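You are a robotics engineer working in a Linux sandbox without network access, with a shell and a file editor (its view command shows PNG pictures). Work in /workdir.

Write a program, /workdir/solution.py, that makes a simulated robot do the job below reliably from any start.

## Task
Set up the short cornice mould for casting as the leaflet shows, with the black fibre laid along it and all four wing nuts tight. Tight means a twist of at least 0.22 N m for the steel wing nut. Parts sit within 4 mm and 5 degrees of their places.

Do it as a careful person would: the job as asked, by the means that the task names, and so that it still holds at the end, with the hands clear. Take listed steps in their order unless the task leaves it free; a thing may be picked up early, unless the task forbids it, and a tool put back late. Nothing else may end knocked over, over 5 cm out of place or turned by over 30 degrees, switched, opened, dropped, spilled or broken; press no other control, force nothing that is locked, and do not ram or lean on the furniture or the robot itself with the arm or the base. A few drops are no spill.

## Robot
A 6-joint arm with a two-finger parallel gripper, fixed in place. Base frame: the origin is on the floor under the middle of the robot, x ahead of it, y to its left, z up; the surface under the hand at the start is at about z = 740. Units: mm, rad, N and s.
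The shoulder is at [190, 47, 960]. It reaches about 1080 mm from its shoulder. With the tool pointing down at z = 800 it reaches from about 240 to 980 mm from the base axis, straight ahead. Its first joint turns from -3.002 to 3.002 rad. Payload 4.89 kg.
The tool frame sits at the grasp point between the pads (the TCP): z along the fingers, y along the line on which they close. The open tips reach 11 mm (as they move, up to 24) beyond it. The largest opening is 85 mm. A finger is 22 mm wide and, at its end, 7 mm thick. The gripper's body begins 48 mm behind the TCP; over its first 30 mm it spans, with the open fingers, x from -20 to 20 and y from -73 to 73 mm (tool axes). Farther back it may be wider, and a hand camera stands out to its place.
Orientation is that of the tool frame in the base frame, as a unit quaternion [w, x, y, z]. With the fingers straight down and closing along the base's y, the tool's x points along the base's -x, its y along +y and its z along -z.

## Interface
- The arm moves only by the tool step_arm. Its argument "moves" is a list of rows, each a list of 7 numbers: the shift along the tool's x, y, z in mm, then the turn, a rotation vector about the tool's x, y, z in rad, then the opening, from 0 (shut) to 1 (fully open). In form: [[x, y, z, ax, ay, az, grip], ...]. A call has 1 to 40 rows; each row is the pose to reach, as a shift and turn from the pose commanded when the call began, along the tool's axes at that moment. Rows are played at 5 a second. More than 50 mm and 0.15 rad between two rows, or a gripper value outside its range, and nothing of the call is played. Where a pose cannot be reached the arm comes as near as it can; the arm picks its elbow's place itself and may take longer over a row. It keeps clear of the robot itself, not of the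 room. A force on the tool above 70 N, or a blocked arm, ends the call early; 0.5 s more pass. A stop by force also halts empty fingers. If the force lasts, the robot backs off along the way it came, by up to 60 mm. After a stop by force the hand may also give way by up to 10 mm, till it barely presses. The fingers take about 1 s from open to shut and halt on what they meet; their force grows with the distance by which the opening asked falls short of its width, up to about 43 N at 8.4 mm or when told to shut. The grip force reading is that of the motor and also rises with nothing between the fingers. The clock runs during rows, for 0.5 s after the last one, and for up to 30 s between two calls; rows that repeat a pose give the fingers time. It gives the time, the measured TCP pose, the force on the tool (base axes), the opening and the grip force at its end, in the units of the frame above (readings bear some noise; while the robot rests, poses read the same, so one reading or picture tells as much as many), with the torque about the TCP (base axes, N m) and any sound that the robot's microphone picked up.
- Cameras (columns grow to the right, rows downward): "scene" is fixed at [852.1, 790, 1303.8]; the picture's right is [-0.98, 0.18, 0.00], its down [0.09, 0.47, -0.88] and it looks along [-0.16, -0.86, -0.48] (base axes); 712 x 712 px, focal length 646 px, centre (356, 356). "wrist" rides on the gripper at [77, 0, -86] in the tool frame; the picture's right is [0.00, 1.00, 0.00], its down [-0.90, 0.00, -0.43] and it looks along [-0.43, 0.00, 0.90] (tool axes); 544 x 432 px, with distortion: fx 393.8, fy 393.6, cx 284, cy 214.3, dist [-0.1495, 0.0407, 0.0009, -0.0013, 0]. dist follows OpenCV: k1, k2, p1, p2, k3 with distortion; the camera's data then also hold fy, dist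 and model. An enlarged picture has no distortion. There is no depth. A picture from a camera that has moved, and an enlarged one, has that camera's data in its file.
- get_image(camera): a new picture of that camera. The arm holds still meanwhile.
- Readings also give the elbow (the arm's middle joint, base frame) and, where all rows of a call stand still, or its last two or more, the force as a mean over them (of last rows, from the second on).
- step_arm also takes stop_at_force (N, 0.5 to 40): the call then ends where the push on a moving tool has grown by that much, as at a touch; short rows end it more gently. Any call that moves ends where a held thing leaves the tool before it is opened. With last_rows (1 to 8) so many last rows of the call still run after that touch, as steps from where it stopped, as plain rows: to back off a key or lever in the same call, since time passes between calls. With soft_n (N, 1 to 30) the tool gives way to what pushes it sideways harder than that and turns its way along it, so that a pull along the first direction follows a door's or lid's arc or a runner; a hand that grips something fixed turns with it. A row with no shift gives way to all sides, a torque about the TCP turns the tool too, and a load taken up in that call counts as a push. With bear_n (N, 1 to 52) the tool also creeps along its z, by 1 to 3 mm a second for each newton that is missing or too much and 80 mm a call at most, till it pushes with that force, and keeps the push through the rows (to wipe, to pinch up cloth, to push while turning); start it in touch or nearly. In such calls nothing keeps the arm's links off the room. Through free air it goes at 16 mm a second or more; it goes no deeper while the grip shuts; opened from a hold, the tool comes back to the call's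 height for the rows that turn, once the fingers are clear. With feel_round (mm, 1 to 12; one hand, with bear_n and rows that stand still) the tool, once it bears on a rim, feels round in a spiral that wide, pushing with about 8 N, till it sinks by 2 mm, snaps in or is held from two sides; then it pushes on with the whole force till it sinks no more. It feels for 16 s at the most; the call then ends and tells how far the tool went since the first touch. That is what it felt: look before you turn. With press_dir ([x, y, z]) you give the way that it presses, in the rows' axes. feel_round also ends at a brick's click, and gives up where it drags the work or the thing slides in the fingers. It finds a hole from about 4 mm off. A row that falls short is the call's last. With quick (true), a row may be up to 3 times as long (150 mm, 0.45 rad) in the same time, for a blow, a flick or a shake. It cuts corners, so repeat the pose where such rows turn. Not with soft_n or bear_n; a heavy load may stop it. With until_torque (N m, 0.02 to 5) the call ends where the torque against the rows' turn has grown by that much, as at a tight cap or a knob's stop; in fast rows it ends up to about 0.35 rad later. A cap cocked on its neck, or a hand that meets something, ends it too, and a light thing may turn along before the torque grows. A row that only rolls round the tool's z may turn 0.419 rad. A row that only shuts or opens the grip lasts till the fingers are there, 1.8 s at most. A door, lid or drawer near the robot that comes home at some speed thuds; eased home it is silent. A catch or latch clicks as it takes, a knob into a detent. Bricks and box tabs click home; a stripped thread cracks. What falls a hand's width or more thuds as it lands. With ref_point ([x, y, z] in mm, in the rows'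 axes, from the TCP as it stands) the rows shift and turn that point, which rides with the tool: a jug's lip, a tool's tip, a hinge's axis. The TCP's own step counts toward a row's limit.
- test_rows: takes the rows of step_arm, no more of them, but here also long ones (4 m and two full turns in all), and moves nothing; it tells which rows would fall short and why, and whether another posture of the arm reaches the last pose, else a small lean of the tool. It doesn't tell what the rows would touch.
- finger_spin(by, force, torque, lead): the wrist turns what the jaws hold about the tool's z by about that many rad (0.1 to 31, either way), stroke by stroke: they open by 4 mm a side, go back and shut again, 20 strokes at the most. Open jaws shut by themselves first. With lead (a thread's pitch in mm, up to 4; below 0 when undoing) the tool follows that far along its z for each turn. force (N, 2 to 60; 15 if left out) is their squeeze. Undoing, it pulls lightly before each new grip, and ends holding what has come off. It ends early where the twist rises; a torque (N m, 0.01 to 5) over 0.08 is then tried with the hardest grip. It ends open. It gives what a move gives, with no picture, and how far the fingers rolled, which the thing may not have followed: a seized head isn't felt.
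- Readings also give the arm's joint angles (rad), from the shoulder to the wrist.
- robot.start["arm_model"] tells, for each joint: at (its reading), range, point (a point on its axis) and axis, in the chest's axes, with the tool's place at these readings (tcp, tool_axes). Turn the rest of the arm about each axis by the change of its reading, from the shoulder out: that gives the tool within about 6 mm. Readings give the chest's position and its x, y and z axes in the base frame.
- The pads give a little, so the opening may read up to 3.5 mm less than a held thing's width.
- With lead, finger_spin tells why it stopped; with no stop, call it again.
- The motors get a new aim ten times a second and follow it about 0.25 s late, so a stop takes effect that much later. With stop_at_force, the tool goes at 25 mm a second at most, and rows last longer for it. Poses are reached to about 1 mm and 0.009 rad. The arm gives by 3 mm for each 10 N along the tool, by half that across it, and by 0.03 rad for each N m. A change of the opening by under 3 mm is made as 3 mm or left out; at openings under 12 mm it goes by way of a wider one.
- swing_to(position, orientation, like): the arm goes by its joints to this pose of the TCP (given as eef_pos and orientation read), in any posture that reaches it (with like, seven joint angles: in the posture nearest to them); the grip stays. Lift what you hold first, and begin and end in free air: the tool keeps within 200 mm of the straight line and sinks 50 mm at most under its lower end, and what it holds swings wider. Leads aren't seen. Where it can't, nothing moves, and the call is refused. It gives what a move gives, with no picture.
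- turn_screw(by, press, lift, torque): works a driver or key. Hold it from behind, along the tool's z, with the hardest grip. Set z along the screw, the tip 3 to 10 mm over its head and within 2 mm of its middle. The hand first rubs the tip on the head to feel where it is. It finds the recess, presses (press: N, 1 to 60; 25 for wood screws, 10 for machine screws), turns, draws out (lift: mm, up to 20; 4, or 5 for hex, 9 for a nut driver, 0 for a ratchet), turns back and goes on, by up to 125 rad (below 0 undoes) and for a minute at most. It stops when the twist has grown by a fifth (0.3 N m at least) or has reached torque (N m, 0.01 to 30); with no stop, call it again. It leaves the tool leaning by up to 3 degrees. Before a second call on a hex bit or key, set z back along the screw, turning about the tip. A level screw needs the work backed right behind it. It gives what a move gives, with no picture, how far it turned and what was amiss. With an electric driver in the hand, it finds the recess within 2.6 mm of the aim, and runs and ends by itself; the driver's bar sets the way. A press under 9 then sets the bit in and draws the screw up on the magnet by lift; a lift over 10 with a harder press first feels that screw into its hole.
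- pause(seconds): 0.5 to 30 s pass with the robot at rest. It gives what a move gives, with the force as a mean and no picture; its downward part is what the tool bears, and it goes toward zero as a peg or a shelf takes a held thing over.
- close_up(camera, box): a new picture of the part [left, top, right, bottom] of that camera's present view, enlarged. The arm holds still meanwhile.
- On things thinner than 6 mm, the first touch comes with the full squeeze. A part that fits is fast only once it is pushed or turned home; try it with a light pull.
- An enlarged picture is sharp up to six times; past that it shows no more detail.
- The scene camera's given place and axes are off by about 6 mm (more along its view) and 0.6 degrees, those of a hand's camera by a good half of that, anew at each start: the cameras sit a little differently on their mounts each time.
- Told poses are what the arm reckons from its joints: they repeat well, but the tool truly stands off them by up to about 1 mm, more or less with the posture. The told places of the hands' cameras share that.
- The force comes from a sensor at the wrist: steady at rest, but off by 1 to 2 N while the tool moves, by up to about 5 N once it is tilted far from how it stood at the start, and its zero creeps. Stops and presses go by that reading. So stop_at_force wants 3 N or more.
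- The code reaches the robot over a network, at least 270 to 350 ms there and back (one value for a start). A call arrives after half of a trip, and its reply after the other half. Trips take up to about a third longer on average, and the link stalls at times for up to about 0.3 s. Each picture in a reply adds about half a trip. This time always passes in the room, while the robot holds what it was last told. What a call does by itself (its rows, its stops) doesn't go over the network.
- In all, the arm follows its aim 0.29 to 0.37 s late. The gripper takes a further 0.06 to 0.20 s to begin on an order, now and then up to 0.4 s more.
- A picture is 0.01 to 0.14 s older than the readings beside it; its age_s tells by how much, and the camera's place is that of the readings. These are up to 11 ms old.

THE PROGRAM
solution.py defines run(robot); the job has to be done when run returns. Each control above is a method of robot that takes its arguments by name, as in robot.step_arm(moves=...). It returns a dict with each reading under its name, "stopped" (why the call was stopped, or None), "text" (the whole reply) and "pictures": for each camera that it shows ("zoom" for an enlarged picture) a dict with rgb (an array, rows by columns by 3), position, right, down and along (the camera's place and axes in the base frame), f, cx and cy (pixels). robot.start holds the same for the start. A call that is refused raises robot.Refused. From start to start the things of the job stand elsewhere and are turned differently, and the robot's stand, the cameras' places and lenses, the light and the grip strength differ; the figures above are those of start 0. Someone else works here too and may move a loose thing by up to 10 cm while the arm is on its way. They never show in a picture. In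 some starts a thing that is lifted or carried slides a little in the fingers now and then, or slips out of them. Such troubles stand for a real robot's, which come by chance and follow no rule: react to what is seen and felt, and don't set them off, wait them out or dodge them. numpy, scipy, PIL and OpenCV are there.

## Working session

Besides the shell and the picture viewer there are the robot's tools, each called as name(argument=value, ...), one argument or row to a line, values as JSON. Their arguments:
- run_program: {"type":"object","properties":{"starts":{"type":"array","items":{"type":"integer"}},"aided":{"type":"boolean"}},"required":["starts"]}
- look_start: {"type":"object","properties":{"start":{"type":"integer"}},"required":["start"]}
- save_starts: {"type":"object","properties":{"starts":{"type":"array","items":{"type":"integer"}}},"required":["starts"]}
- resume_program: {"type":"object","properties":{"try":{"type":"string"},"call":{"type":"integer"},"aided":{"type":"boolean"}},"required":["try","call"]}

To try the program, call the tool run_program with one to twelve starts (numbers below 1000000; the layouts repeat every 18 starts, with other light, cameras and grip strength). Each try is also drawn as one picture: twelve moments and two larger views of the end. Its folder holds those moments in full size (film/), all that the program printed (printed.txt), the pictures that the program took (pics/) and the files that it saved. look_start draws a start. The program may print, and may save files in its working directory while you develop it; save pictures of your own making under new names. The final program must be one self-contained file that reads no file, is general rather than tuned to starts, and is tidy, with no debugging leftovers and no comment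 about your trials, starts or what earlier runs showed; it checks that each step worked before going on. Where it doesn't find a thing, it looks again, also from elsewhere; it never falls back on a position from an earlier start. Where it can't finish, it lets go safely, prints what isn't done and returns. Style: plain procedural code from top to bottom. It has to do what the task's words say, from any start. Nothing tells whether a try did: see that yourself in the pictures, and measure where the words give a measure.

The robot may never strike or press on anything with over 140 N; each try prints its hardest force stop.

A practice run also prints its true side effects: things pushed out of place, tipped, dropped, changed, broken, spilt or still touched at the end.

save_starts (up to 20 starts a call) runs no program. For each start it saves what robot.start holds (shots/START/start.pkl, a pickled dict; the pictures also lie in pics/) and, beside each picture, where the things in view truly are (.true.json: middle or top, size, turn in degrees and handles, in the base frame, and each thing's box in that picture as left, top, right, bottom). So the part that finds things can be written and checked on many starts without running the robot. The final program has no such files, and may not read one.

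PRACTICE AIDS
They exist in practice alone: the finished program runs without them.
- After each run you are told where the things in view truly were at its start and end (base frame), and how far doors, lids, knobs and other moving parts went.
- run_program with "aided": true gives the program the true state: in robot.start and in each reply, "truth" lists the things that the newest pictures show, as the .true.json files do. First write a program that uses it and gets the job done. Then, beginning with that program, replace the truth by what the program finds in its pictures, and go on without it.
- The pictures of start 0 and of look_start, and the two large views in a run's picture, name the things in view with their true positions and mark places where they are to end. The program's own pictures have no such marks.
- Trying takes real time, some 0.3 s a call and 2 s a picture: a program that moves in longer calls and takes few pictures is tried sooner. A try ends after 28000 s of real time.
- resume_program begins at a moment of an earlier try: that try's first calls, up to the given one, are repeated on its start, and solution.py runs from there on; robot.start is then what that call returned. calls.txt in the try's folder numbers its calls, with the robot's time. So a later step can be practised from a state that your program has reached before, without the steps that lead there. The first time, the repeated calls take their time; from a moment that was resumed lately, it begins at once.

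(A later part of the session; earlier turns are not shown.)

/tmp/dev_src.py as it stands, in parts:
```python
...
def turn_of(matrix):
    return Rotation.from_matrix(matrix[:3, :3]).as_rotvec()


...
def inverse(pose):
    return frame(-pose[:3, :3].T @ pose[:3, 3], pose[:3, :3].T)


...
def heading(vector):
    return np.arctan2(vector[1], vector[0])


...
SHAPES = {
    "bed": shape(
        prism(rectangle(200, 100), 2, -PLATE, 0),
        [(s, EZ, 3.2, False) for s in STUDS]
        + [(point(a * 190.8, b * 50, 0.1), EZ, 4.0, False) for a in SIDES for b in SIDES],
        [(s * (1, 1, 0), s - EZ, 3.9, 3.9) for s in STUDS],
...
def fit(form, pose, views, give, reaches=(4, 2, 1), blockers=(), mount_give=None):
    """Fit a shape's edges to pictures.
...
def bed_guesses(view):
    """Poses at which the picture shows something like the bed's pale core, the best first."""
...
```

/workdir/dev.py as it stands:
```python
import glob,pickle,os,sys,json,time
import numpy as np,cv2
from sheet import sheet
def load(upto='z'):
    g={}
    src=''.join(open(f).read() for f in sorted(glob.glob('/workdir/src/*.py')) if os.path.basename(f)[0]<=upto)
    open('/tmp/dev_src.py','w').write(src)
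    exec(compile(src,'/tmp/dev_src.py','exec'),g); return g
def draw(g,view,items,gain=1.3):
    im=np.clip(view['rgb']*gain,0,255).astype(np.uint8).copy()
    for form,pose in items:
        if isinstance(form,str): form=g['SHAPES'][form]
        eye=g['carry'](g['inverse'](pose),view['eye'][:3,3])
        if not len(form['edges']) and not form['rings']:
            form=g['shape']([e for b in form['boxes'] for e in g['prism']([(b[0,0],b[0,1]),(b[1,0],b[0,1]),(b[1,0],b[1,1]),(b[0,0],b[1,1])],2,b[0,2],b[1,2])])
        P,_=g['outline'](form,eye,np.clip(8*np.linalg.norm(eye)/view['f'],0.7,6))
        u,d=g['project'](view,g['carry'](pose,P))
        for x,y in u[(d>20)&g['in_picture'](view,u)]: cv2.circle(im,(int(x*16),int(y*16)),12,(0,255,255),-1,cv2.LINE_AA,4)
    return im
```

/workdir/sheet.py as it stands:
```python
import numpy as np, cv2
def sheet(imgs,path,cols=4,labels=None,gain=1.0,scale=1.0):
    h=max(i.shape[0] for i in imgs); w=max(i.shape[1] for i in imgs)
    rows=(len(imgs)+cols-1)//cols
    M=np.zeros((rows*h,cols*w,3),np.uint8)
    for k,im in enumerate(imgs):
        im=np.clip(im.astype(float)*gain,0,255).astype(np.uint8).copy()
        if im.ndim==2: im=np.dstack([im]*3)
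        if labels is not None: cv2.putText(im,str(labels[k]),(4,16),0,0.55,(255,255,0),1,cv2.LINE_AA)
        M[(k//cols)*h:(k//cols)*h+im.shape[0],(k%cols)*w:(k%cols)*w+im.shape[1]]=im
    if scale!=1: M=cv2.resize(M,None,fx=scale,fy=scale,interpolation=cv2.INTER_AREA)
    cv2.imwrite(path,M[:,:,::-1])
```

```bash
cd /workdir && cat >> dev.py <<'EOF'
def data(g,L):
    D=pickle.load(open(f'/workdir/data/{L}.pkl','rb'))
    for k in ('first','cal','survey','leaf'):
        for v in D[k]: v['soft']=cv2.GaussianBlur(v['rgb'].astype(np.float32),(0,0),0.8)
    D['scene']['soft']=cv2.GaussianBlur(D['scene']['rgb'].astype(np.float32),(0,0),0.8)
    return D
def truth(L): return json.load(open(f'/workdir/shots/{L}/pics/000_scene.true.json'))['things']
EOF
cat > t3.py <<'EOF'
from dev import *
g=load(); globals().update(g)
np.set_printoptions(suppress=True,precision=2,linewidth=200)
for L in range(18):
    D=data(g,L); v=D['first'][0]; t=time.time()
    G=bed_guesses(v); p0=G[0][2]
    p1,s1,_=fit(SHAPES['bed'],p0,[v],(10,10,10,0,0,.1),(6,3,2))
    p1[2,3]=758
    MG=(4,4,6,.01,.01,.01)
    p,s,m=fit(SHAPES['bed'],p1,D['first']+D['cal'][::2],(10,10,3,0,0,.1),(16,10,6,3),mount_give=MG)
    V=[dict(x,eye=x['eye']@m) for x in D['cal']]
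    p,s,m2=fit(SHAPES['bed'],p,V,(10,10,10,0,0,.1),(3,2,1,.6),mount_give=MG); m=m@m2
    print(L,p0[:3,3],round(G[0][1],2),round(s1,2),p[:3,3],round(np.degrees(heading(p[:3,0])),2),round(s,2),m[:3,3],turn_of(m)*1000,round(time.time()-t,1))
    raw=pickle.load(open(f'/workdir/data/{L}.pkl','rb'))
    for k in ('survey','leaf'):
        for x in raw[k]: x['eye']=x['eye']@inverse(raw['mount'])@m
    raw['mount']=m; raw['bed']=p; pickle.dump(raw,open(f'/workdir/data/{L}.pkl','wb'))
EOF
python3 t3.py
```

```text
0 [ 737.36 -167.01  761.64] 0.98 0.98 [ 735.15 -169.3   757.66] -134.92 0.92 [ 1.55 -1.04  4.27] [0.81 2.52 1.32] 0.9
1 [488.11 626.54 751.65] 0.95 0.95 [488.62 629.34 758.96] -45.05 0.92 [ 1.62 -3.18 -7.28] [-3.14 -3.6  -3.36] 0.9
2 [ 735.35 -243.91  756.98] 0.94 0.94 [ 734.84 -239.67  758.11] -134.98 0.89 [-2.04  0.24 -0.32] [-8.31  6.75 -5.17] 0.9
3 [737.17 198.23 755.97] 0.97 0.96 [738.8  200.32 758.5 ] -89.99 0.85 [ 3.61  0.53 -2.06] [ 4.99 -6.08  1.58] 0.9
4 [ 665.41 -235.84  750.74] 0.97 0.96 [ 664.7  -240.07  758.53] -135.0 0.92 [ 0.14  0.24 -6.75] [ 4.27  2.18 -2.28] 0.9
5 [559.75 626.73 756.7 ] 0.97 0.97 [557.49 629.34 757.03] -44.99 0.92 [-0.23 -3.16  0.03] [ 0.04 -7.03  1.23] 0.9
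6 [738.41 146.61 758.67] 0.95 0.95 [740.17 150.11 758.87] -90.07 0.91 [ 2.21 -2.78  0.06] [ 1.27 -8.26  1.35] 0.9
7 [ 737.   -240.41  757.71] 0.96 0.96 [ 735.57 -240.    758.25] -134.97 0.91 [0.14 1.83 0.77] [ 2.41  2.8  -0.89] 0.9
8 [ 665.34 -312.51  757.72] 0.98 0.98 [ 664.91 -311.17  758.89] -134.95 0.92 [-0.07  0.18 -0.39] [-3.52  0.96 -4.39] 0.9
9 [453.99 591.79 760.18] 0.95 0.94 [452.11 593.96 756.94] -45.03 0.93 [-0.38 -2.19  3.49] [ 1.8  -2.64 -0.07] 0.9
10 [484.98 553.34 754.75] 0.96 0.95 [488.39 558.   758.8 ] -45.04 0.92 [ 3.26 -3.29 -4.  ] [-0.15  0.99  1.34] 0.9
11 [523.56 596.04 761.26] 0.98 0.97 [523.66 594.07 758.96] -45.04 0.93 [ 1.55 -0.02  3.12] [-3.04 -2.85  2.53] 0.9
12 [ 596.76 -450.65  761.15] 0.98 0.97 [ 594.45 -453.45  758.84] -135.06 0.89 [ 0.57 -3.42  2.25] [-0.07  0.19 -1.29] 0.9
13 [492.69 632.36 760.15] 0.91 0.91 [488.14 629.71 757.24] -44.94 0.87 [-2.21 -0.27  3.9 ] [-3.8  -5.61 -1.89] 0.9
14 [ 590.22 -308.67  754.87] 0.95 0.96 [ 594.41 -311.24  758.74] -134.97 0.91 [-3.45 -1.2  -3.37] [-0.06 -2.28  3.14] 0.9
15 [455.69 596.65 760.02] 0.97 0.96 [452.64 594.2  759.51] -45.03 0.93 [-3.74  2.27  1.56] [ 0.94 -0.33 -1.14] 0.9
16 [684.74 151.7  753.81] 0.96 0.95 [689.68 149.44 758.72] -90.08 0.91 [ 4.96  0.11 -4.23] [-2.86  0.55 -7.29] 0.9
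17 [ 453.36 -520.    750.64] 0.97 0.97 [ 453.03 -522.77  757.99] -135.0 0.88 [ 0.42 -1.66 -6.74] [-1.5  -1.48 -4.24] 0.9
```

```bash
cd /workdir && ls && cat mk.sh && wc -l src/*.py
```

```text
__pycache__
ba.py
ba0.pkl
d0.pkl
data
dev.py
lib.py
m1.pkl
m1.py
m2.py
mk.sh
pics
rect.py
runs
sheet.py
shots
solution.py
src
start0
t1.py
t2.py
t3.py
v
x1.py
x10.py
x11.py
x2.py
x3.py
x4.py
x5.py
x6.py
x7.py
x8.py
x9.py
x_common.py
#!/bin/bash
# mk.sh upto extra.py : build solution.py from src parts (letters <= upto) plus a dev script
cd /workdir; : > solution.py
for f in src/*.py; do b=$(basename $f); [[ "${b:0:1}" > "$1" ]] || cat $f >> solution.py; done
shift; for f in "$@"; do cat $f >> solution.py; done
python3 -m py_compile solution.py
   69 src/a_geometry.py
   92 src/b_shapes.py
  149 src/c_fit.py
  193 src/d_arm.py
   55 src/e_find.py
  137 src/f_move.py
  695 total
```

```bash
cd /workdir && cat src/a_geometry.py src/b_shapes.py src/c_fit.py
```

```text
import math
from types import SimpleNamespace

import cv2
import numpy as np
from scipy.spatial.transform import Rotation

EX, EY, EZ = np.eye(3)


# ---------------------------------------------------------------- frames

def unit(v):
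    return v / np.linalg.norm(v, axis=-1, keepdims=True)


def turn(vector):
    return Rotation.from_rotvec(vector).as_matrix()


def turn_of(matrix):
    return Rotation.from_matrix(matrix[:3, :3]).as_rotvec()


def frame(origin=(0, 0, 0), axes=np.eye(3)):
    pose = np.eye(4)
    pose[:3, :3] = axes
    pose[:3, 3] = origin
    return pose


def shift(x, y, z):
    return frame((x, y, z))


def spin(axis, angle):
    return frame(axes=turn(axis * angle))


def inverse(pose):
    return frame(-pose[:3, :3].T @ pose[:3, 3], pose[:3, :3].T)


def carry(pose, points):
    return np.asarray(points, float) @ pose[:3, :3].T + pose[:3, 3]


def moved(pose, offset):
    """The pose shifted along the base axes."""
    return frame(offset) @ pose


def heading(vector):
    return np.arctan2(vector[1], vector[0])


def wrap(angle, period=2 * np.pi):
    return (angle + period / 2) % period - period / 2


def apart(a, b):
    """Distance and angle between two poses."""
    return np.linalg.norm(a[:3, 3] - b[:3, 3]), np.linalg.norm(turn_of(inverse(a) @ b))


def blend(a, b, share):
    return frame(a[:3, 3] + share * (b[:3, 3] - a[:3, 3]),
                 a[:3, :3] @ turn(share * turn_of(inverse(a) @ b)))


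# ---------------------------------------------------------------- shapes
# A shape lists straight edges (ends and the normals of the two faces), rings
# (centre, axis, radius, hollow), cones (two centres, two radii) and the boxes
# (low and high corner) that fill it.

def prism(outline, axis, low, high):
    """Outward edges of an anticlockwise outline drawn out along an axis."""
    u, v, w = np.roll(np.eye(3), -axis - 1, axis=0)
    corners = [a * u + b * v for a, b in outline]
    edges = []
    for before, here, after in zip(np.roll(corners, 1, 0), corners, np.roll(corners, -1, 0)):
        side, last = unit(np.cross(after - here, w)), unit(np.cross(here - before, w))
        edges.append((here + low * w, after + low * w, side, -w))
        edges.append((here + high * w, after + high * w, side, w))
        if np.cross(last, side) @ w > 0:
            edges.append((here + low * w, here + high * w, last, side))
    return edges


def rectangle(a, b):
    return [(-a, -b), (a, -b), (a, b), (-a, b)]


def mirrored(half):
    """An outline from its right half, given from bottom to top."""
    return list(half) + [(-a, b) for a, b in reversed(half)]


def box(x, y, z):
    """Corners of a box; a single number stands for a span from minus to plus."""
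    return np.array([(-s, s) if np.isscalar(s) else sorted(s) for s in (x, y, z)], float).T


def shape(edges=(), rings=(), cones=(), boxes=()):
    return {"edges": np.array(edges, float).reshape(-1, 4, 3), "rings": list(rings),
            "cones": list(cones), "boxes": np.array(boxes, float).reshape(-1, 2, 3)}


def point(x, y, z):
    return np.array([x, y, z], float)


SIDES = (-1, 1)
STUD_X, STUD_Y, STUD_TOP = 108.3, 75.0, 48.0
PEG_X, GROOVE_X, NOTCH_Y, PIN_Y = 50.0, 157.8, 41.0, 20.0
PLATE, RULE_TOP, NOTCH_Z, BRIDGE_TOP = 18.0, 42.0, 36.0, 30.0
STUDS = [point(a * STUD_X, b * STUD_Y, STUD_TOP) for a in SIDES for b in SIDES]
WING = [(7.3, 1.2), (12.1, 1.9), (19.1, 9.0), (20.6, 15.1), (18.0, 19.1), (12.9, 18.7), (6.2, 9.3)]

SHAPES = {
    "bed": shape(
        prism(rectangle(200, 100), 2, -PLATE, 0),
        [(s, EZ, 3.2, False) for s in STUDS]
        + [(point(a * 190.8, b * 50, 0.1), EZ, 4.0, False) for a in SIDES for b in SIDES],
        [(s * (1, 1, 0), s - EZ, 3.9, 3.9) for s in STUDS],
        [box(200, 100, (-PLATE, 0)), box(151, 59, (0, 24)), box(151, 36, (0, 33))]
        + [box(4, 4, (-STUD_TOP, 0)) + s for s in STUDS]),
    "rule": shape(
        prism(mirrored([(180, -15), (180, 15), (165, 15), (165, 8), (151, 8), (151, 15)]),
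              2, 0, RULE_TOP),
        [(point(a * STUD_X, 0, z), n * EZ, 4.6, True) for a in SIDES for z, n in ((RULE_TOP, 1), (0, -1))]
        + [(point(a * PEG_X, 0, 54), EZ, 2.1, False) for a in SIDES],
        [(point(a * PEG_X, 0, RULE_TOP), point(a * PEG_X, 0, 53), 3, 3) for a in SIDES],
        [box(151, 15, (0, RULE_TOP)), box(180, (-15, 8), (0, RULE_TOP))]
        + [box((a * 165, a * 180), 15, (0, RULE_TOP)) for a in SIDES]
        + [box(3, 3, (RULE_TOP, 54)) + a * PEG_X * EX for a in SIDES]),
    "stop": shape(
        prism([(b, a) for a, b in reversed(mirrored(
            [(65, 0), (65, 48), (49, 48), (49, NOTCH_Z), (33, NOTCH_Z), (33, 48)]))], 1, -6, 6),
        boxes=[box(65, 6, (0, NOTCH_Z)), box(33, 6, (0, 48))]
        + [box((a * 49, a * 65), 6, (0, 48)) for a in SIDES]),
    "lath": shape(prism(rectangle(174, 7), 2, 0, 20), boxes=[box(174, 7, (0, 20))]),
    "bridge": shape(
        prism([(b, a) for a, b in reversed(mirrored(
            [(59, 16), (59, 0), (87, 0), (87, BRIDGE_TOP)]))], 1, -9, 9),
        [(point(a * x, 0, z), n * EZ, r, True) for a in SIDES for x, r, low in ((STUD_Y, 4.1, 0), (PIN_Y, 3.5, 16))
         for z, n in ((BRIDGE_TOP, 1), (low, -1))],
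        boxes=[box(87, 9, (16, BRIDGE_TOP))] + [box((a * 59, a * 87), 9, (0, 16)) for a in SIDES]),
    "pin": shape(
        rings=[(47 * EZ, EZ, 6.5, False), (32 * EZ, -EZ, 6.9, False), (0 * EZ, -EZ, 2.8, False)],
        cones=[(0 * EZ, 32 * EZ, 3, 3), (32 * EZ, 46 * EZ, 7, 7)],
        boxes=[box(3, 3, (0, 32)), box(7, 7, (32, 47))]),
    "nut": shape(
        [e for a in SIDES for e in prism([(z, a * x) for x, z in WING[::-a]], 1, -1.5, 1.5)],
        [(0 * EZ, -EZ, 7.5, False), (0 * EZ, -EZ, 4.2, True), (9.4 * EZ, EZ, 6.2, False), (9.4 * EZ, EZ, 4.2, True)],
        [(0 * EZ, 9.4 * EZ, 7.5, 6.2)],
        [box(6.5, 6.5, (0, 9.4))] + [box((a * 6, a * 20.6), 1.5, (2, 19)) for a in SIDES]),
    "wad": shape(boxes=[box(37, 19, (0, 19))]),
    "rack": shape(prism(rectangle(90, 22), 2, 0, 40), boxes=[box(90, 22, (0, 40))]),
}


# ---------------------------------------------------------------- fitting shapes to pictures

def project(view, points):
    """Pixels and depths of points given in the base frame."""
    local = carry(inverse(view["eye"]), points)
    depth = np.maximum(local[..., 2:], 1.0)
    return local[..., :2] / depth * view["f"] + view["centre"], local[..., 2]


def rays(view, pixels):
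    flat = (np.asarray(pixels, float) - view["centre"]) / view["f"]
    return np.concatenate([flat, np.ones_like(flat[..., :1])], -1) @ view["eye"][:3, :3].T


def on_level(view, pixels, z):
    way, eye = rays(view, pixels), view["eye"][:3, 3]
    return eye + way * (z - eye[2]) / np.minimum(way[..., 2:], -1e-3)


def in_picture(view, pixels, margin=0):
    size = np.array(view["rgb"].shape[1::-1]) - 1
    return np.all((pixels >= margin) & (pixels <= size - margin), axis=-1)


def sample(image, pixels):
    grid = pixels.reshape(len(pixels), -1, 2).astype(np.float32)
    values = cv2.remap(image, grid, None, cv2.INTER_LINEAR, borderMode=cv2.BORDER_REPLICATE)
    return values.reshape(pixels.shape[:-1] + image.shape[2:])


def hidden(eye, points, boxes, grow=0.0):
    """Which points have one of the boxes between them and the eye."""
    if not len(boxes):
        return np.zeros(len(points), bool)
    way = (points - eye)[:, None, None, :]
    way = np.where(abs(way) < 1e-9, 1e-9, way)
    t = (boxes + np.array([[-grow], [grow]]) - eye) / way
    enter, leave = t.min(2).max(2), t.max(2).min(2)
    return ((enter < leave) & (enter < 1) & (leave > 0)).any(1)


def outline(form, eye, spacing):
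    """Points and directions along the edges of a shape that an eye sees."""
    points, ways = [np.zeros((0, 3))], [np.zeros((0, 3))]

    def line(a, b, gap):
        count = max(2, int(np.linalg.norm(b - a) / gap))
        points.append(a + np.outer((np.arange(count) + 0.5) / count, b - a))
        ways.append(np.tile(unit(b - a), (count, 1)))

    for a, b, one, other in form["edges"]:
        if max(one @ (eye - a), other @ (eye - a)) > 0:
            line(a, b, spacing * np.clip(np.linalg.norm(b - a) / 40, 0.4, 1.5))
    for centre, axis, radius, hollow in form["rings"]:
        angles = np.arange(24) * np.pi / 12
        first = unit(np.cross(axis, (0.6, 0.8, 0.0)))
        spokes = np.outer(np.cos(angles), first) + np.outer(np.sin(angles), np.cross(axis, first))
        sight = unit(eye - centre)
        seen = np.full(24, axis @ sight > 0.15) | ((spokes @ sight > 0.15) & (not hollow))
        points.append(centre + radius * spokes[seen])
        ways.append(np.cross(axis, spokes[seen]))
    for a, b, ra, rb in form["cones"]:
        side = np.cross(unit(b - a), unit(eye - a))
        if np.linalg.norm(side) > 0.15:
            for sign in SIDES:
                line(a + sign * ra * unit(side), b + sign * rb * unit(side), spacing * 0.6)
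    points, ways = np.vstack(points), np.vstack(ways)
    seen = ~hidden(eye, points + 2 * unit(eye - points), form["boxes"], -0.3)
    return points[seen], ways[seen]


def find_edges(form, pose, view, reach, blockers):
    """For points on a shape's outline: the strongest colour steps within reach (mm) across it."""
    eye = view["eye"][:3, 3]
    local = carry(inverse(pose), eye)
    points, ways = outline(form, local, np.clip(10 * np.linalg.norm(local) / view["f"], 1.5, 6))
    world = carry(pose, points)
    pixels, depth = project(view, world)
    along = project(view, carry(pose, points + 0.1 * ways))[0] - pixels
    scale = view["f"] / np.maximum(depth, 1)
    keep = (depth > 30) & in_picture(view, pixels, 5) & (np.linalg.norm(along, axis=1) > 0.015 * scale)
    for place, boxes, grow in blockers + view["blockers"]:
        back = inverse(place)
        keep[keep] = ~hidden(carry(back, eye), carry(back, world[keep]), boxes, grow)
    if keep.sum() < 3:
        return None
    points, pixels, scale, along = points[keep], pixels[keep], scale[keep], unit(along[keep])
    across = along[:, ::-1] * (1, -1)
    pitch = np.maximum(reach * scale / 14, 0.5)
    steps = pitch[:, None] * np.arange(-17, 18)
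    spots = pixels[:, None] + steps[..., None] * across[:, None]
    colours = sum(sample(view["soft"], spots + k * along[:, None]) for k in (-3, -1.5, 0, 1.5, 3)) / 5
    slope = np.linalg.norm(colours[:, 2:] - colours[:, :-2], axis=2) / np.minimum(2 * pitch[:, None], 3)
    left, middle, right = slope[:, :-2], slope[:, 1:-1], slope[:, 2:]
    peaks = np.where((middle > left) & (middle >= right), middle, 0)
    offsets = steps[:, 2:-2] + pitch[:, None] * 0.5 * (left - right) / np.minimum(left - 2 * middle + right, -1e-6)
    order = np.argsort(-peaks, axis=1)[:, :4]
    peaks, offsets = np.take_along_axis(peaks, order, 1), np.take_along_axis(offsets, order, 1)
    strength = peaks ** 2 / (peaks ** 2 + EDGE_STEP ** 2) * np.sqrt(peaks / (peaks[:, :1] + 1e-6))
    return {"view": view, "points": points, "across": across, "scale": scale, "strength": strength,
            "found": np.sum(pixels * across, 1)[:, None] + offsets}


EDGE_STEP = 3.0


def edge_terms(edge, pose, mount):
    """Misses (mm) of the found steps, and their slopes by the pose and by the camera's mount."""
    view = edge["view"]
    relative = inverse(view["eye"] @ mount) @ pose
    local = carry(relative, edge["points"])
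    flat = local[:, :2] / local[:, 2:]
    place = np.sum((flat * view["f"] + view["centre"]) * edge["across"], 1)
    slope = np.c_[edge["across"], -np.sum(flat * edge["across"], 1)]
    own = slope @ relative[:3, :3]
    rows = np.c_[own, np.cross(edge["points"], own), -slope, -np.cross(local, slope)]
    return (edge["found"] - place[:, None]) / edge["scale"][:, None], rows


def fit(form, pose, views, give, reaches=(4, 2, 1), blockers=(), mount_give=None):
    """Fit a shape's edges to pictures.

    give is how far the pose may be off: three shifts and three turns along its own axes.
    Returns the pose, the share of the outline that was found, and a correction of the
    camera's mount (where mount_give allows one).
    """
    give = np.maximum(np.r_[give, np.zeros(6) if mount_give is None else mount_give], 1e-7)
    total, mount, share = np.zeros(12), np.eye(4), 0.0
    for reach in reaches:
        edges = [find_edges(form, pose, dict(view, eye=view["eye"] @ mount), reach, list(blockers))
                 for view in views]
        edges = [dict(edge, view=view) for edge, view in zip(edges, views) if edge]
        if not edges:
            return pose, 0.0, mount
        strength = np.vstack([edge["strength"] for edge in edges])
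        pixel = 1 / np.concatenate([edge["scale"] for edge in edges])[:, None]
        for spread in reach * np.array([0.6, 0.5, 0.4, 0.3, 0.25, 0.2, 0.2]):
            misses, rows = (np.vstack(part) for part in zip(*[edge_terms(e, pose, mount) for e in edges]))
            weight = strength * np.exp(-0.5 * misses ** 2 / (spread ** 2 + (0.6 * pixel) ** 2))
            weight = weight / (weight.sum(1, keepdims=True) + 0.3) / (0.5 ** 2 + pixel ** 2)
            normal = rows.T @ (rows * weight.sum(1, keepdims=True)) + np.diag(give ** -2)
            step = np.linalg.solve(normal, rows.T @ np.sum(weight * misses, 1) - total / give ** 2)
            total += step
            pose = pose @ frame(step[:3], turn(step[3:6]))
            mount = mount @ frame(step[6:9], turn(step[9:]))
        share = np.mean(((abs(misses) < 0.35 + pixel) & (strength > 0.25)).any(1))
    return pose, share, mount
```

```bash
cd /workdir && cat src/d_arm.py src/e_find.py
```

```text
# ---------------------------------------------------------------- the arm

JOINTS = [0, 1, 3, 4, 5, 6]
JOINT_ROOM = np.array([0.1, 0.1, 0.25, 0.1, 0.3, 0.08])
DOWN = frame(axes=np.diag([-1.0, 1.0, -1.0]))


def connect(robot):
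    """The program's record of the robot and of what it has seen."""
    start, model = robot.start, robot.start["arm_model"]
    chest = frame(start["chest position"], np.array(start["chest axes"]).T)
    home = chest @ frame(model["tcp"], Rotation.from_matrix(np.array(model["tool_axes"]).T).as_matrix())
    cell = SimpleNamespace(
        robot=robot, home=home, aim=home, opening=start["grip_width"],
        zero=np.array(model["at"])[JOINTS], limits=np.array(model["range"])[JOINTS],
        pivots=carry(chest, np.array(model["point"])[JOINTS]),
        axes=unit(np.array(model["axis"])[JOINTS] @ chest[:3, :3].T),
        lens=start["pictures"]["wrist"], correction=np.eye(4), held=None, grasp=None, things=[])
    cell.mount = inverse(home) @ camera_frame(cell.lens)
    upright, pivots, _ = forward(cell, np.zeros(6))
    cell.links = (*np.diff(pivots[1:4, 2]), pivots[4, 1] - pivots[0, 1], pivots[5, 0] - pivots[4, 0],
                  upright[1, 3] - pivots[4, 1])
    note(cell, start)
    return cell


def note(cell, reply):
    w, x, y, z = reply["orientation"]
    cell.tool = frame(reply["eef_pos"], Rotation.from_quat([x, y, z, w]).as_matrix())
    cell.joints = np.array(reply["joint angles"])[JOINTS]
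    cell.width = reply["grip_width"]
    cell.force = np.array(reply.get("mean force", reply["force"]), float)
    cell.moment = np.array(reply["moment"], float)
    cell.stopped = reply["stopped"]
    cell.text = reply["text"]
    return reply


def forward(cell, joints):
    """The tool's pose, and the joints' points and axes, at these joint angles."""
    pose, pivots, axes = np.eye(4), [], []
    for pivot, axis, change in zip(cell.pivots, cell.axes, joints - cell.zero):
        pivots.append(pose[:3, :3] @ pivot + pose[:3, 3])
        axes.append(pose[:3, :3] @ axis)
        rotation = cv2.Rodrigues(axis * change)[0]
        pose = pose @ frame(pivot - rotation @ pivot, rotation)
    return pose @ cell.home, np.array(pivots), np.array(axes)


def solve(cell, goal, spare=1.0):
    """Joint angles for a tool pose with the elbow up; None if it is out of reach."""
    upper, lower, aside, elbow, hand = cell.links
    x, z = goal[:3, 0], goal[:3, 2]
    wrist = goal[:3, 3] - hand * z - cell.pivots[0]
    radius = math.hypot(wrist[0], wrist[1])
    if radius < 200 + 80 * spare:
        return None
    first = math.atan2(wrist[1], wrist[0]) - math.asin(aside / radius)
    outward, sideways = np.array([[math.cos(first), math.sin(first), 0], [-math.sin(first), math.cos(first), 0]])
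    pitch = math.atan2(-z @ outward, -z[2])
    out, up = wrist @ outward - elbow * math.cos(pitch), wrist[2] + elbow * math.sin(pitch)
    bend = (out ** 2 + up ** 2 - upper ** 2 - lower ** 2) / (2 * upper * lower)
    if abs(bend) >= 1:
        return None
    third = math.acos(bend)
    second = math.atan2(out, up) - math.atan2(lower * math.sin(third), upper + lower * bend)
    back = math.sin(pitch) * EZ - math.cos(pitch) * outward
    joints = np.array([first, second, third, second + third - pitch, math.acos(np.clip(z @ sideways, -1, 1)),
                       math.atan2(-goal[:3, 1] @ back, x @ back)])
    room = np.minimum(joints - cell.limits[:, 0], cell.limits[:, 1] - joints) - spare * JOINT_ROOM
    return joints if room.min() > 0 or not spare else None


def play(cell, poses, opening=None, **options):
    """Play tool poses as rows; returns whether all of them were run."""
    if opening is not None:
        cell.opening = float(np.clip(opening, 0, 85))
    for first in range(0, len(poses), 40):
        part = poses[first:first + 40]
        steps = [inverse(cell.aim) @ pose for pose in part]
        rows = [np.r_[step[:3, 3], turn_of(step), cell.opening / 85].tolist() for step in steps]
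        note(cell, cell.robot.step_arm(moves=rows, **options))
        if cell.stopped or "bear_n" in options:
            cell.aim = halted([cell.aim] + part, cell.tool) if "row's line" in cell.text else cell.tool
            return not cell.stopped
        cell.aim = part[-1]
    return True


def halted(poses, tool):
    """The pose on a path that is nearest to where the tool has stopped."""
    def coordinates(pose):
        return np.r_[pose[:3, 3] - tool[:3, 3], 100 * turn_of(pose @ inverse(tool))]

    nearest = []
    for a, b in zip(poses, poses[1:]):
        here, way = coordinates(a), coordinates(b) - coordinates(a)
        share = np.clip(-here @ way / (way @ way + 1e-9), 0, 1)
        nearest.append((np.linalg.norm(here + share * way), blend(a, b, share)))
    return min(nearest, key=lambda pair: pair[0])[1]


def line(start, goal, step=40.0, angle=0.12):
    distance, turned = apart(start, goal)
    count = int(max(1, np.ceil(distance / step), np.ceil(turned / angle)))
    return [blend(start, goal, k / count) for k in range(1, count + 1)]


def go(cell, goal, opening=None, step=40.0, **options):
    return play(cell, line(cell.aim, goal, step) + [goal], opening, **options)


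def jaws(cell, opening):
    play(cell, [cell.aim] * 3, opening)


def trim(cell, goal):
    """In free air, bring the measured pose as near to the goal as the arm's steps allow."""
    for _ in range(3):
        offset = goal[:3, 3] - cell.tool[:3, 3]
        twist = turn_of(goal @ inverse(cell.tool))
        offset, twist = np.round(offset * 0.85), np.round(twist / ANGLE_STEP * 0.8) * ANGLE_STEP
        if not offset.any() and not twist.any():
            break
        play(cell, [frame(cell.aim[:3, 3] + offset, turn(twist) @ cell.aim[:3, :3])] * 3)
    cell.aim = frame(cell.tool[:3, 3] + np.clip(cell.aim[:3, 3] - cell.tool[:3, 3], -0.5, 0.5),
                     turn(np.clip(turn_of(cell.aim @ inverse(cell.tool)), -0.004, 0.004)) @ cell.tool[:3, :3])


ANGLE_STEP = np.radians(0.5)


def tip(opening):
    """How far the finger tips reach beyond the TCP."""
    return np.sqrt(57.5 ** 2 - (opening / 2 - 5.5) ** 2) - 33


def hand_boxes(opening):
    half, end = opening / 2, tip(opening)
    boxes = [box(20, 43, (-48, -100)), box(38, 38, (-100, -190)), box((-56, -30), 18, (-82, -125)),
             box((60, 98), 16, (-83, -117)), box((30, 70), 8, (-100, -130))]
    for side in SIDES:
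        boxes += [box(11, (side * half, side * (half + 7.5)), (end, end - 38)),
                  box(8, (side * half, side * (half + 14)), (end - 6, end - 38)),
                  box(15, (side * half, side * (half + 31)), (end - 38, end - 58)),
                  box(20, (side * 10, side * max(half + 31, 64)), (end - 58, -92))]
    return np.array(boxes)


# ---------------------------------------------------------------- pictures

def camera_frame(picture):
    axes = np.array([picture["right"], picture["down"], picture["along"]]).T
    return frame(picture["position"], Rotation.from_matrix(axes).as_matrix())


def as_view(picture, eye):
    rgb = np.ascontiguousarray(picture["rgb"])
    return {"rgb": rgb, "soft": cv2.GaussianBlur(rgb.astype(np.float32), (0, 0), 0.8), "eye": eye,
            "f": picture["f"], "centre": np.array([picture["cx"], picture["cy"]]) - 0.5, "blockers": []}


def raw_pixels(cell, tool, points):
    """Where points lie in the hand camera's plain picture."""
    local = carry(inverse(tool @ cell.mount @ cell.correction), points)
    flat = local[:, :2] / np.maximum(local[:, 2:], 1)
    square = np.minimum(np.sum(flat ** 2, 1, keepdims=True), 1.5)
    k1, k2 = cell.lens["dist"][:2]
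    return flat * (1 + k1 * square + k2 * square ** 2) * cell.lens["f"] + (cell.lens["cx"], cell.lens["cy"])


def look(cell, points=None, margin=8.0):
    """An undistorted picture of the hand camera, enlarged to these points if any are given."""
    size = np.array(cell.lens["rgb"].shape[1::-1], float)
    low, high = np.zeros(2), size
    if points is not None:
        points = np.atleast_2d(points)
        pixels = np.clip(raw_pixels(cell, cell.tool, points), 0, size)
        distance = np.linalg.norm(points.mean(0) - (cell.tool @ cell.mount)[:3, 3])
        span = np.ptp(pixels, axis=0) + 2 * margin * cell.lens["f"] / distance
        span = size * np.clip((span / size).max(), 1 / 6, 1)
        low = np.clip((pixels.min(0) + pixels.max(0) - span) / 2, 0, size - span)
        high = low + span
    reply = cell.robot.close_up(camera="wrist", box=[int(round(v)) for v in (*low, *high)])
    picture = reply["pictures"]["zoom"]
    told = camera_frame(picture)
    cell.tool = told @ inverse(cell.mount)
    view = as_view(picture, told @ cell.correction)
    view["tool"] = cell.tool
    view["blockers"] = [(cell.tool, hand_boxes(cell.width)[5:], 1.5)]
    return view

# ---------------------------------------------------------------- finding things in pictures

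TABLE = 740.0


def chart(place, half, pitch):
    """A level grid of points round a pose."""
    x, y = (np.arange(-h, h + 0.1, pitch) for h in half)
    points = np.stack(np.broadcast_arrays(x[None], y[:, None], 0.0), -1)
    return SimpleNamespace(place=place, half=np.array(half, float), pitch=pitch, points=carry(place, points))


def patches(grid, evidence, length, width, band, turns):
    """Score, for each grid point, the best rectangle with evidence inside and none round it."""
    best, angles = np.full(evidence.shape, -9, np.float32), np.zeros(evidence.shape, np.float32)
    reach = int(np.hypot(length / 2 + band, width / 2 + band) / grid.pitch) + 1
    u, v = np.meshgrid(*[np.arange(-reach, reach + 1) * grid.pitch] * 2)
    for angle in np.arange(turns) * np.pi / turns:
        along = abs(u * np.cos(angle) + v * np.sin(angle)) - length / 2
        across = abs(v * np.cos(angle) - u * np.sin(angle)) - width / 2
        inside = np.clip(0.5 - np.maximum(along, across) / grid.pitch, 0, 1)
        sides = (along < 0) & (across > 1) & (across < band + 1)
        ends = (across < 0) & (along > 1) & (along < band + 1)
        kernel = inside / inside.sum() - 0.5 * sides / sides.sum() - 0.2 * ends / ends.sum()
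        score = cv2.filter2D(evidence, -1, kernel.astype(np.float32), borderType=cv2.BORDER_CONSTANT)
        angles[score > best] = angle
        best = np.maximum(best, score)
    return best, angles


def peak_pose(grid, scores, angles):
    spot = np.unravel_index(scores.argmax(), scores.shape)
    return frame(grid.points[spot], grid.place[:3, :3]) @ spin(EZ, angles[spot]), scores[spot]


def bed_guesses(view):
    """Poses at which the picture shows something like the bed's pale core, the best first."""
    grid = chart(shift(450, 0, TABLE + PLATE + 22), (700, 1000), 5)
    pixels, depth = project(view, grid.points)
    radius = np.linalg.norm(grid.points[..., :2], axis=-1)
    seen = in_picture(view, pixels) & (depth > 100)
    pale = np.log(sample(view["soft"], pixels)[..., 2] + 5)
    pale = np.where(seen, pale, pale[seen].max() if seen.any() else 0).astype(np.float32)
    darkest = cv2.erode(cv2.blur(pale, (3, 3)), cv2.getStructuringElement(cv2.MORPH_ELLIPSE, (41, 41)))
    evidence = np.clip(pale - cv2.dilate(darkest, cv2.getStructuringElement(cv2.MORPH_ELLIPSE, (41, 41))), 0, 1) * seen
    scores, angles = patches(grid, evidence.astype(np.float32), 300, 110, 30, 36)
    scores[(radius < 350) | (radius > 1050)] = -9
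    guesses = []
    for _ in range(10):
        pose, score = peak_pose(grid, scores, angles)
        scores[np.linalg.norm(grid.points - pose[:3, 3], axis=-1) < 70] = -9
        pose = moved(pose, -22 * EZ) @ spin(EZ, np.pi * (pose[:3, 1] @ (pose[:3, 3] * (1, 1, 0)) < 0))
        pose, share, _ = fit(SHAPES["bed"], pose, [view], (20, 20, 5, 0, 0, 0.1), (25, 12, 6))
        guesses.append((score, share, pose))
    return sorted(guesses, key=lambda guess: -guess[1] - 0.5 * guess[0])[:3]
```

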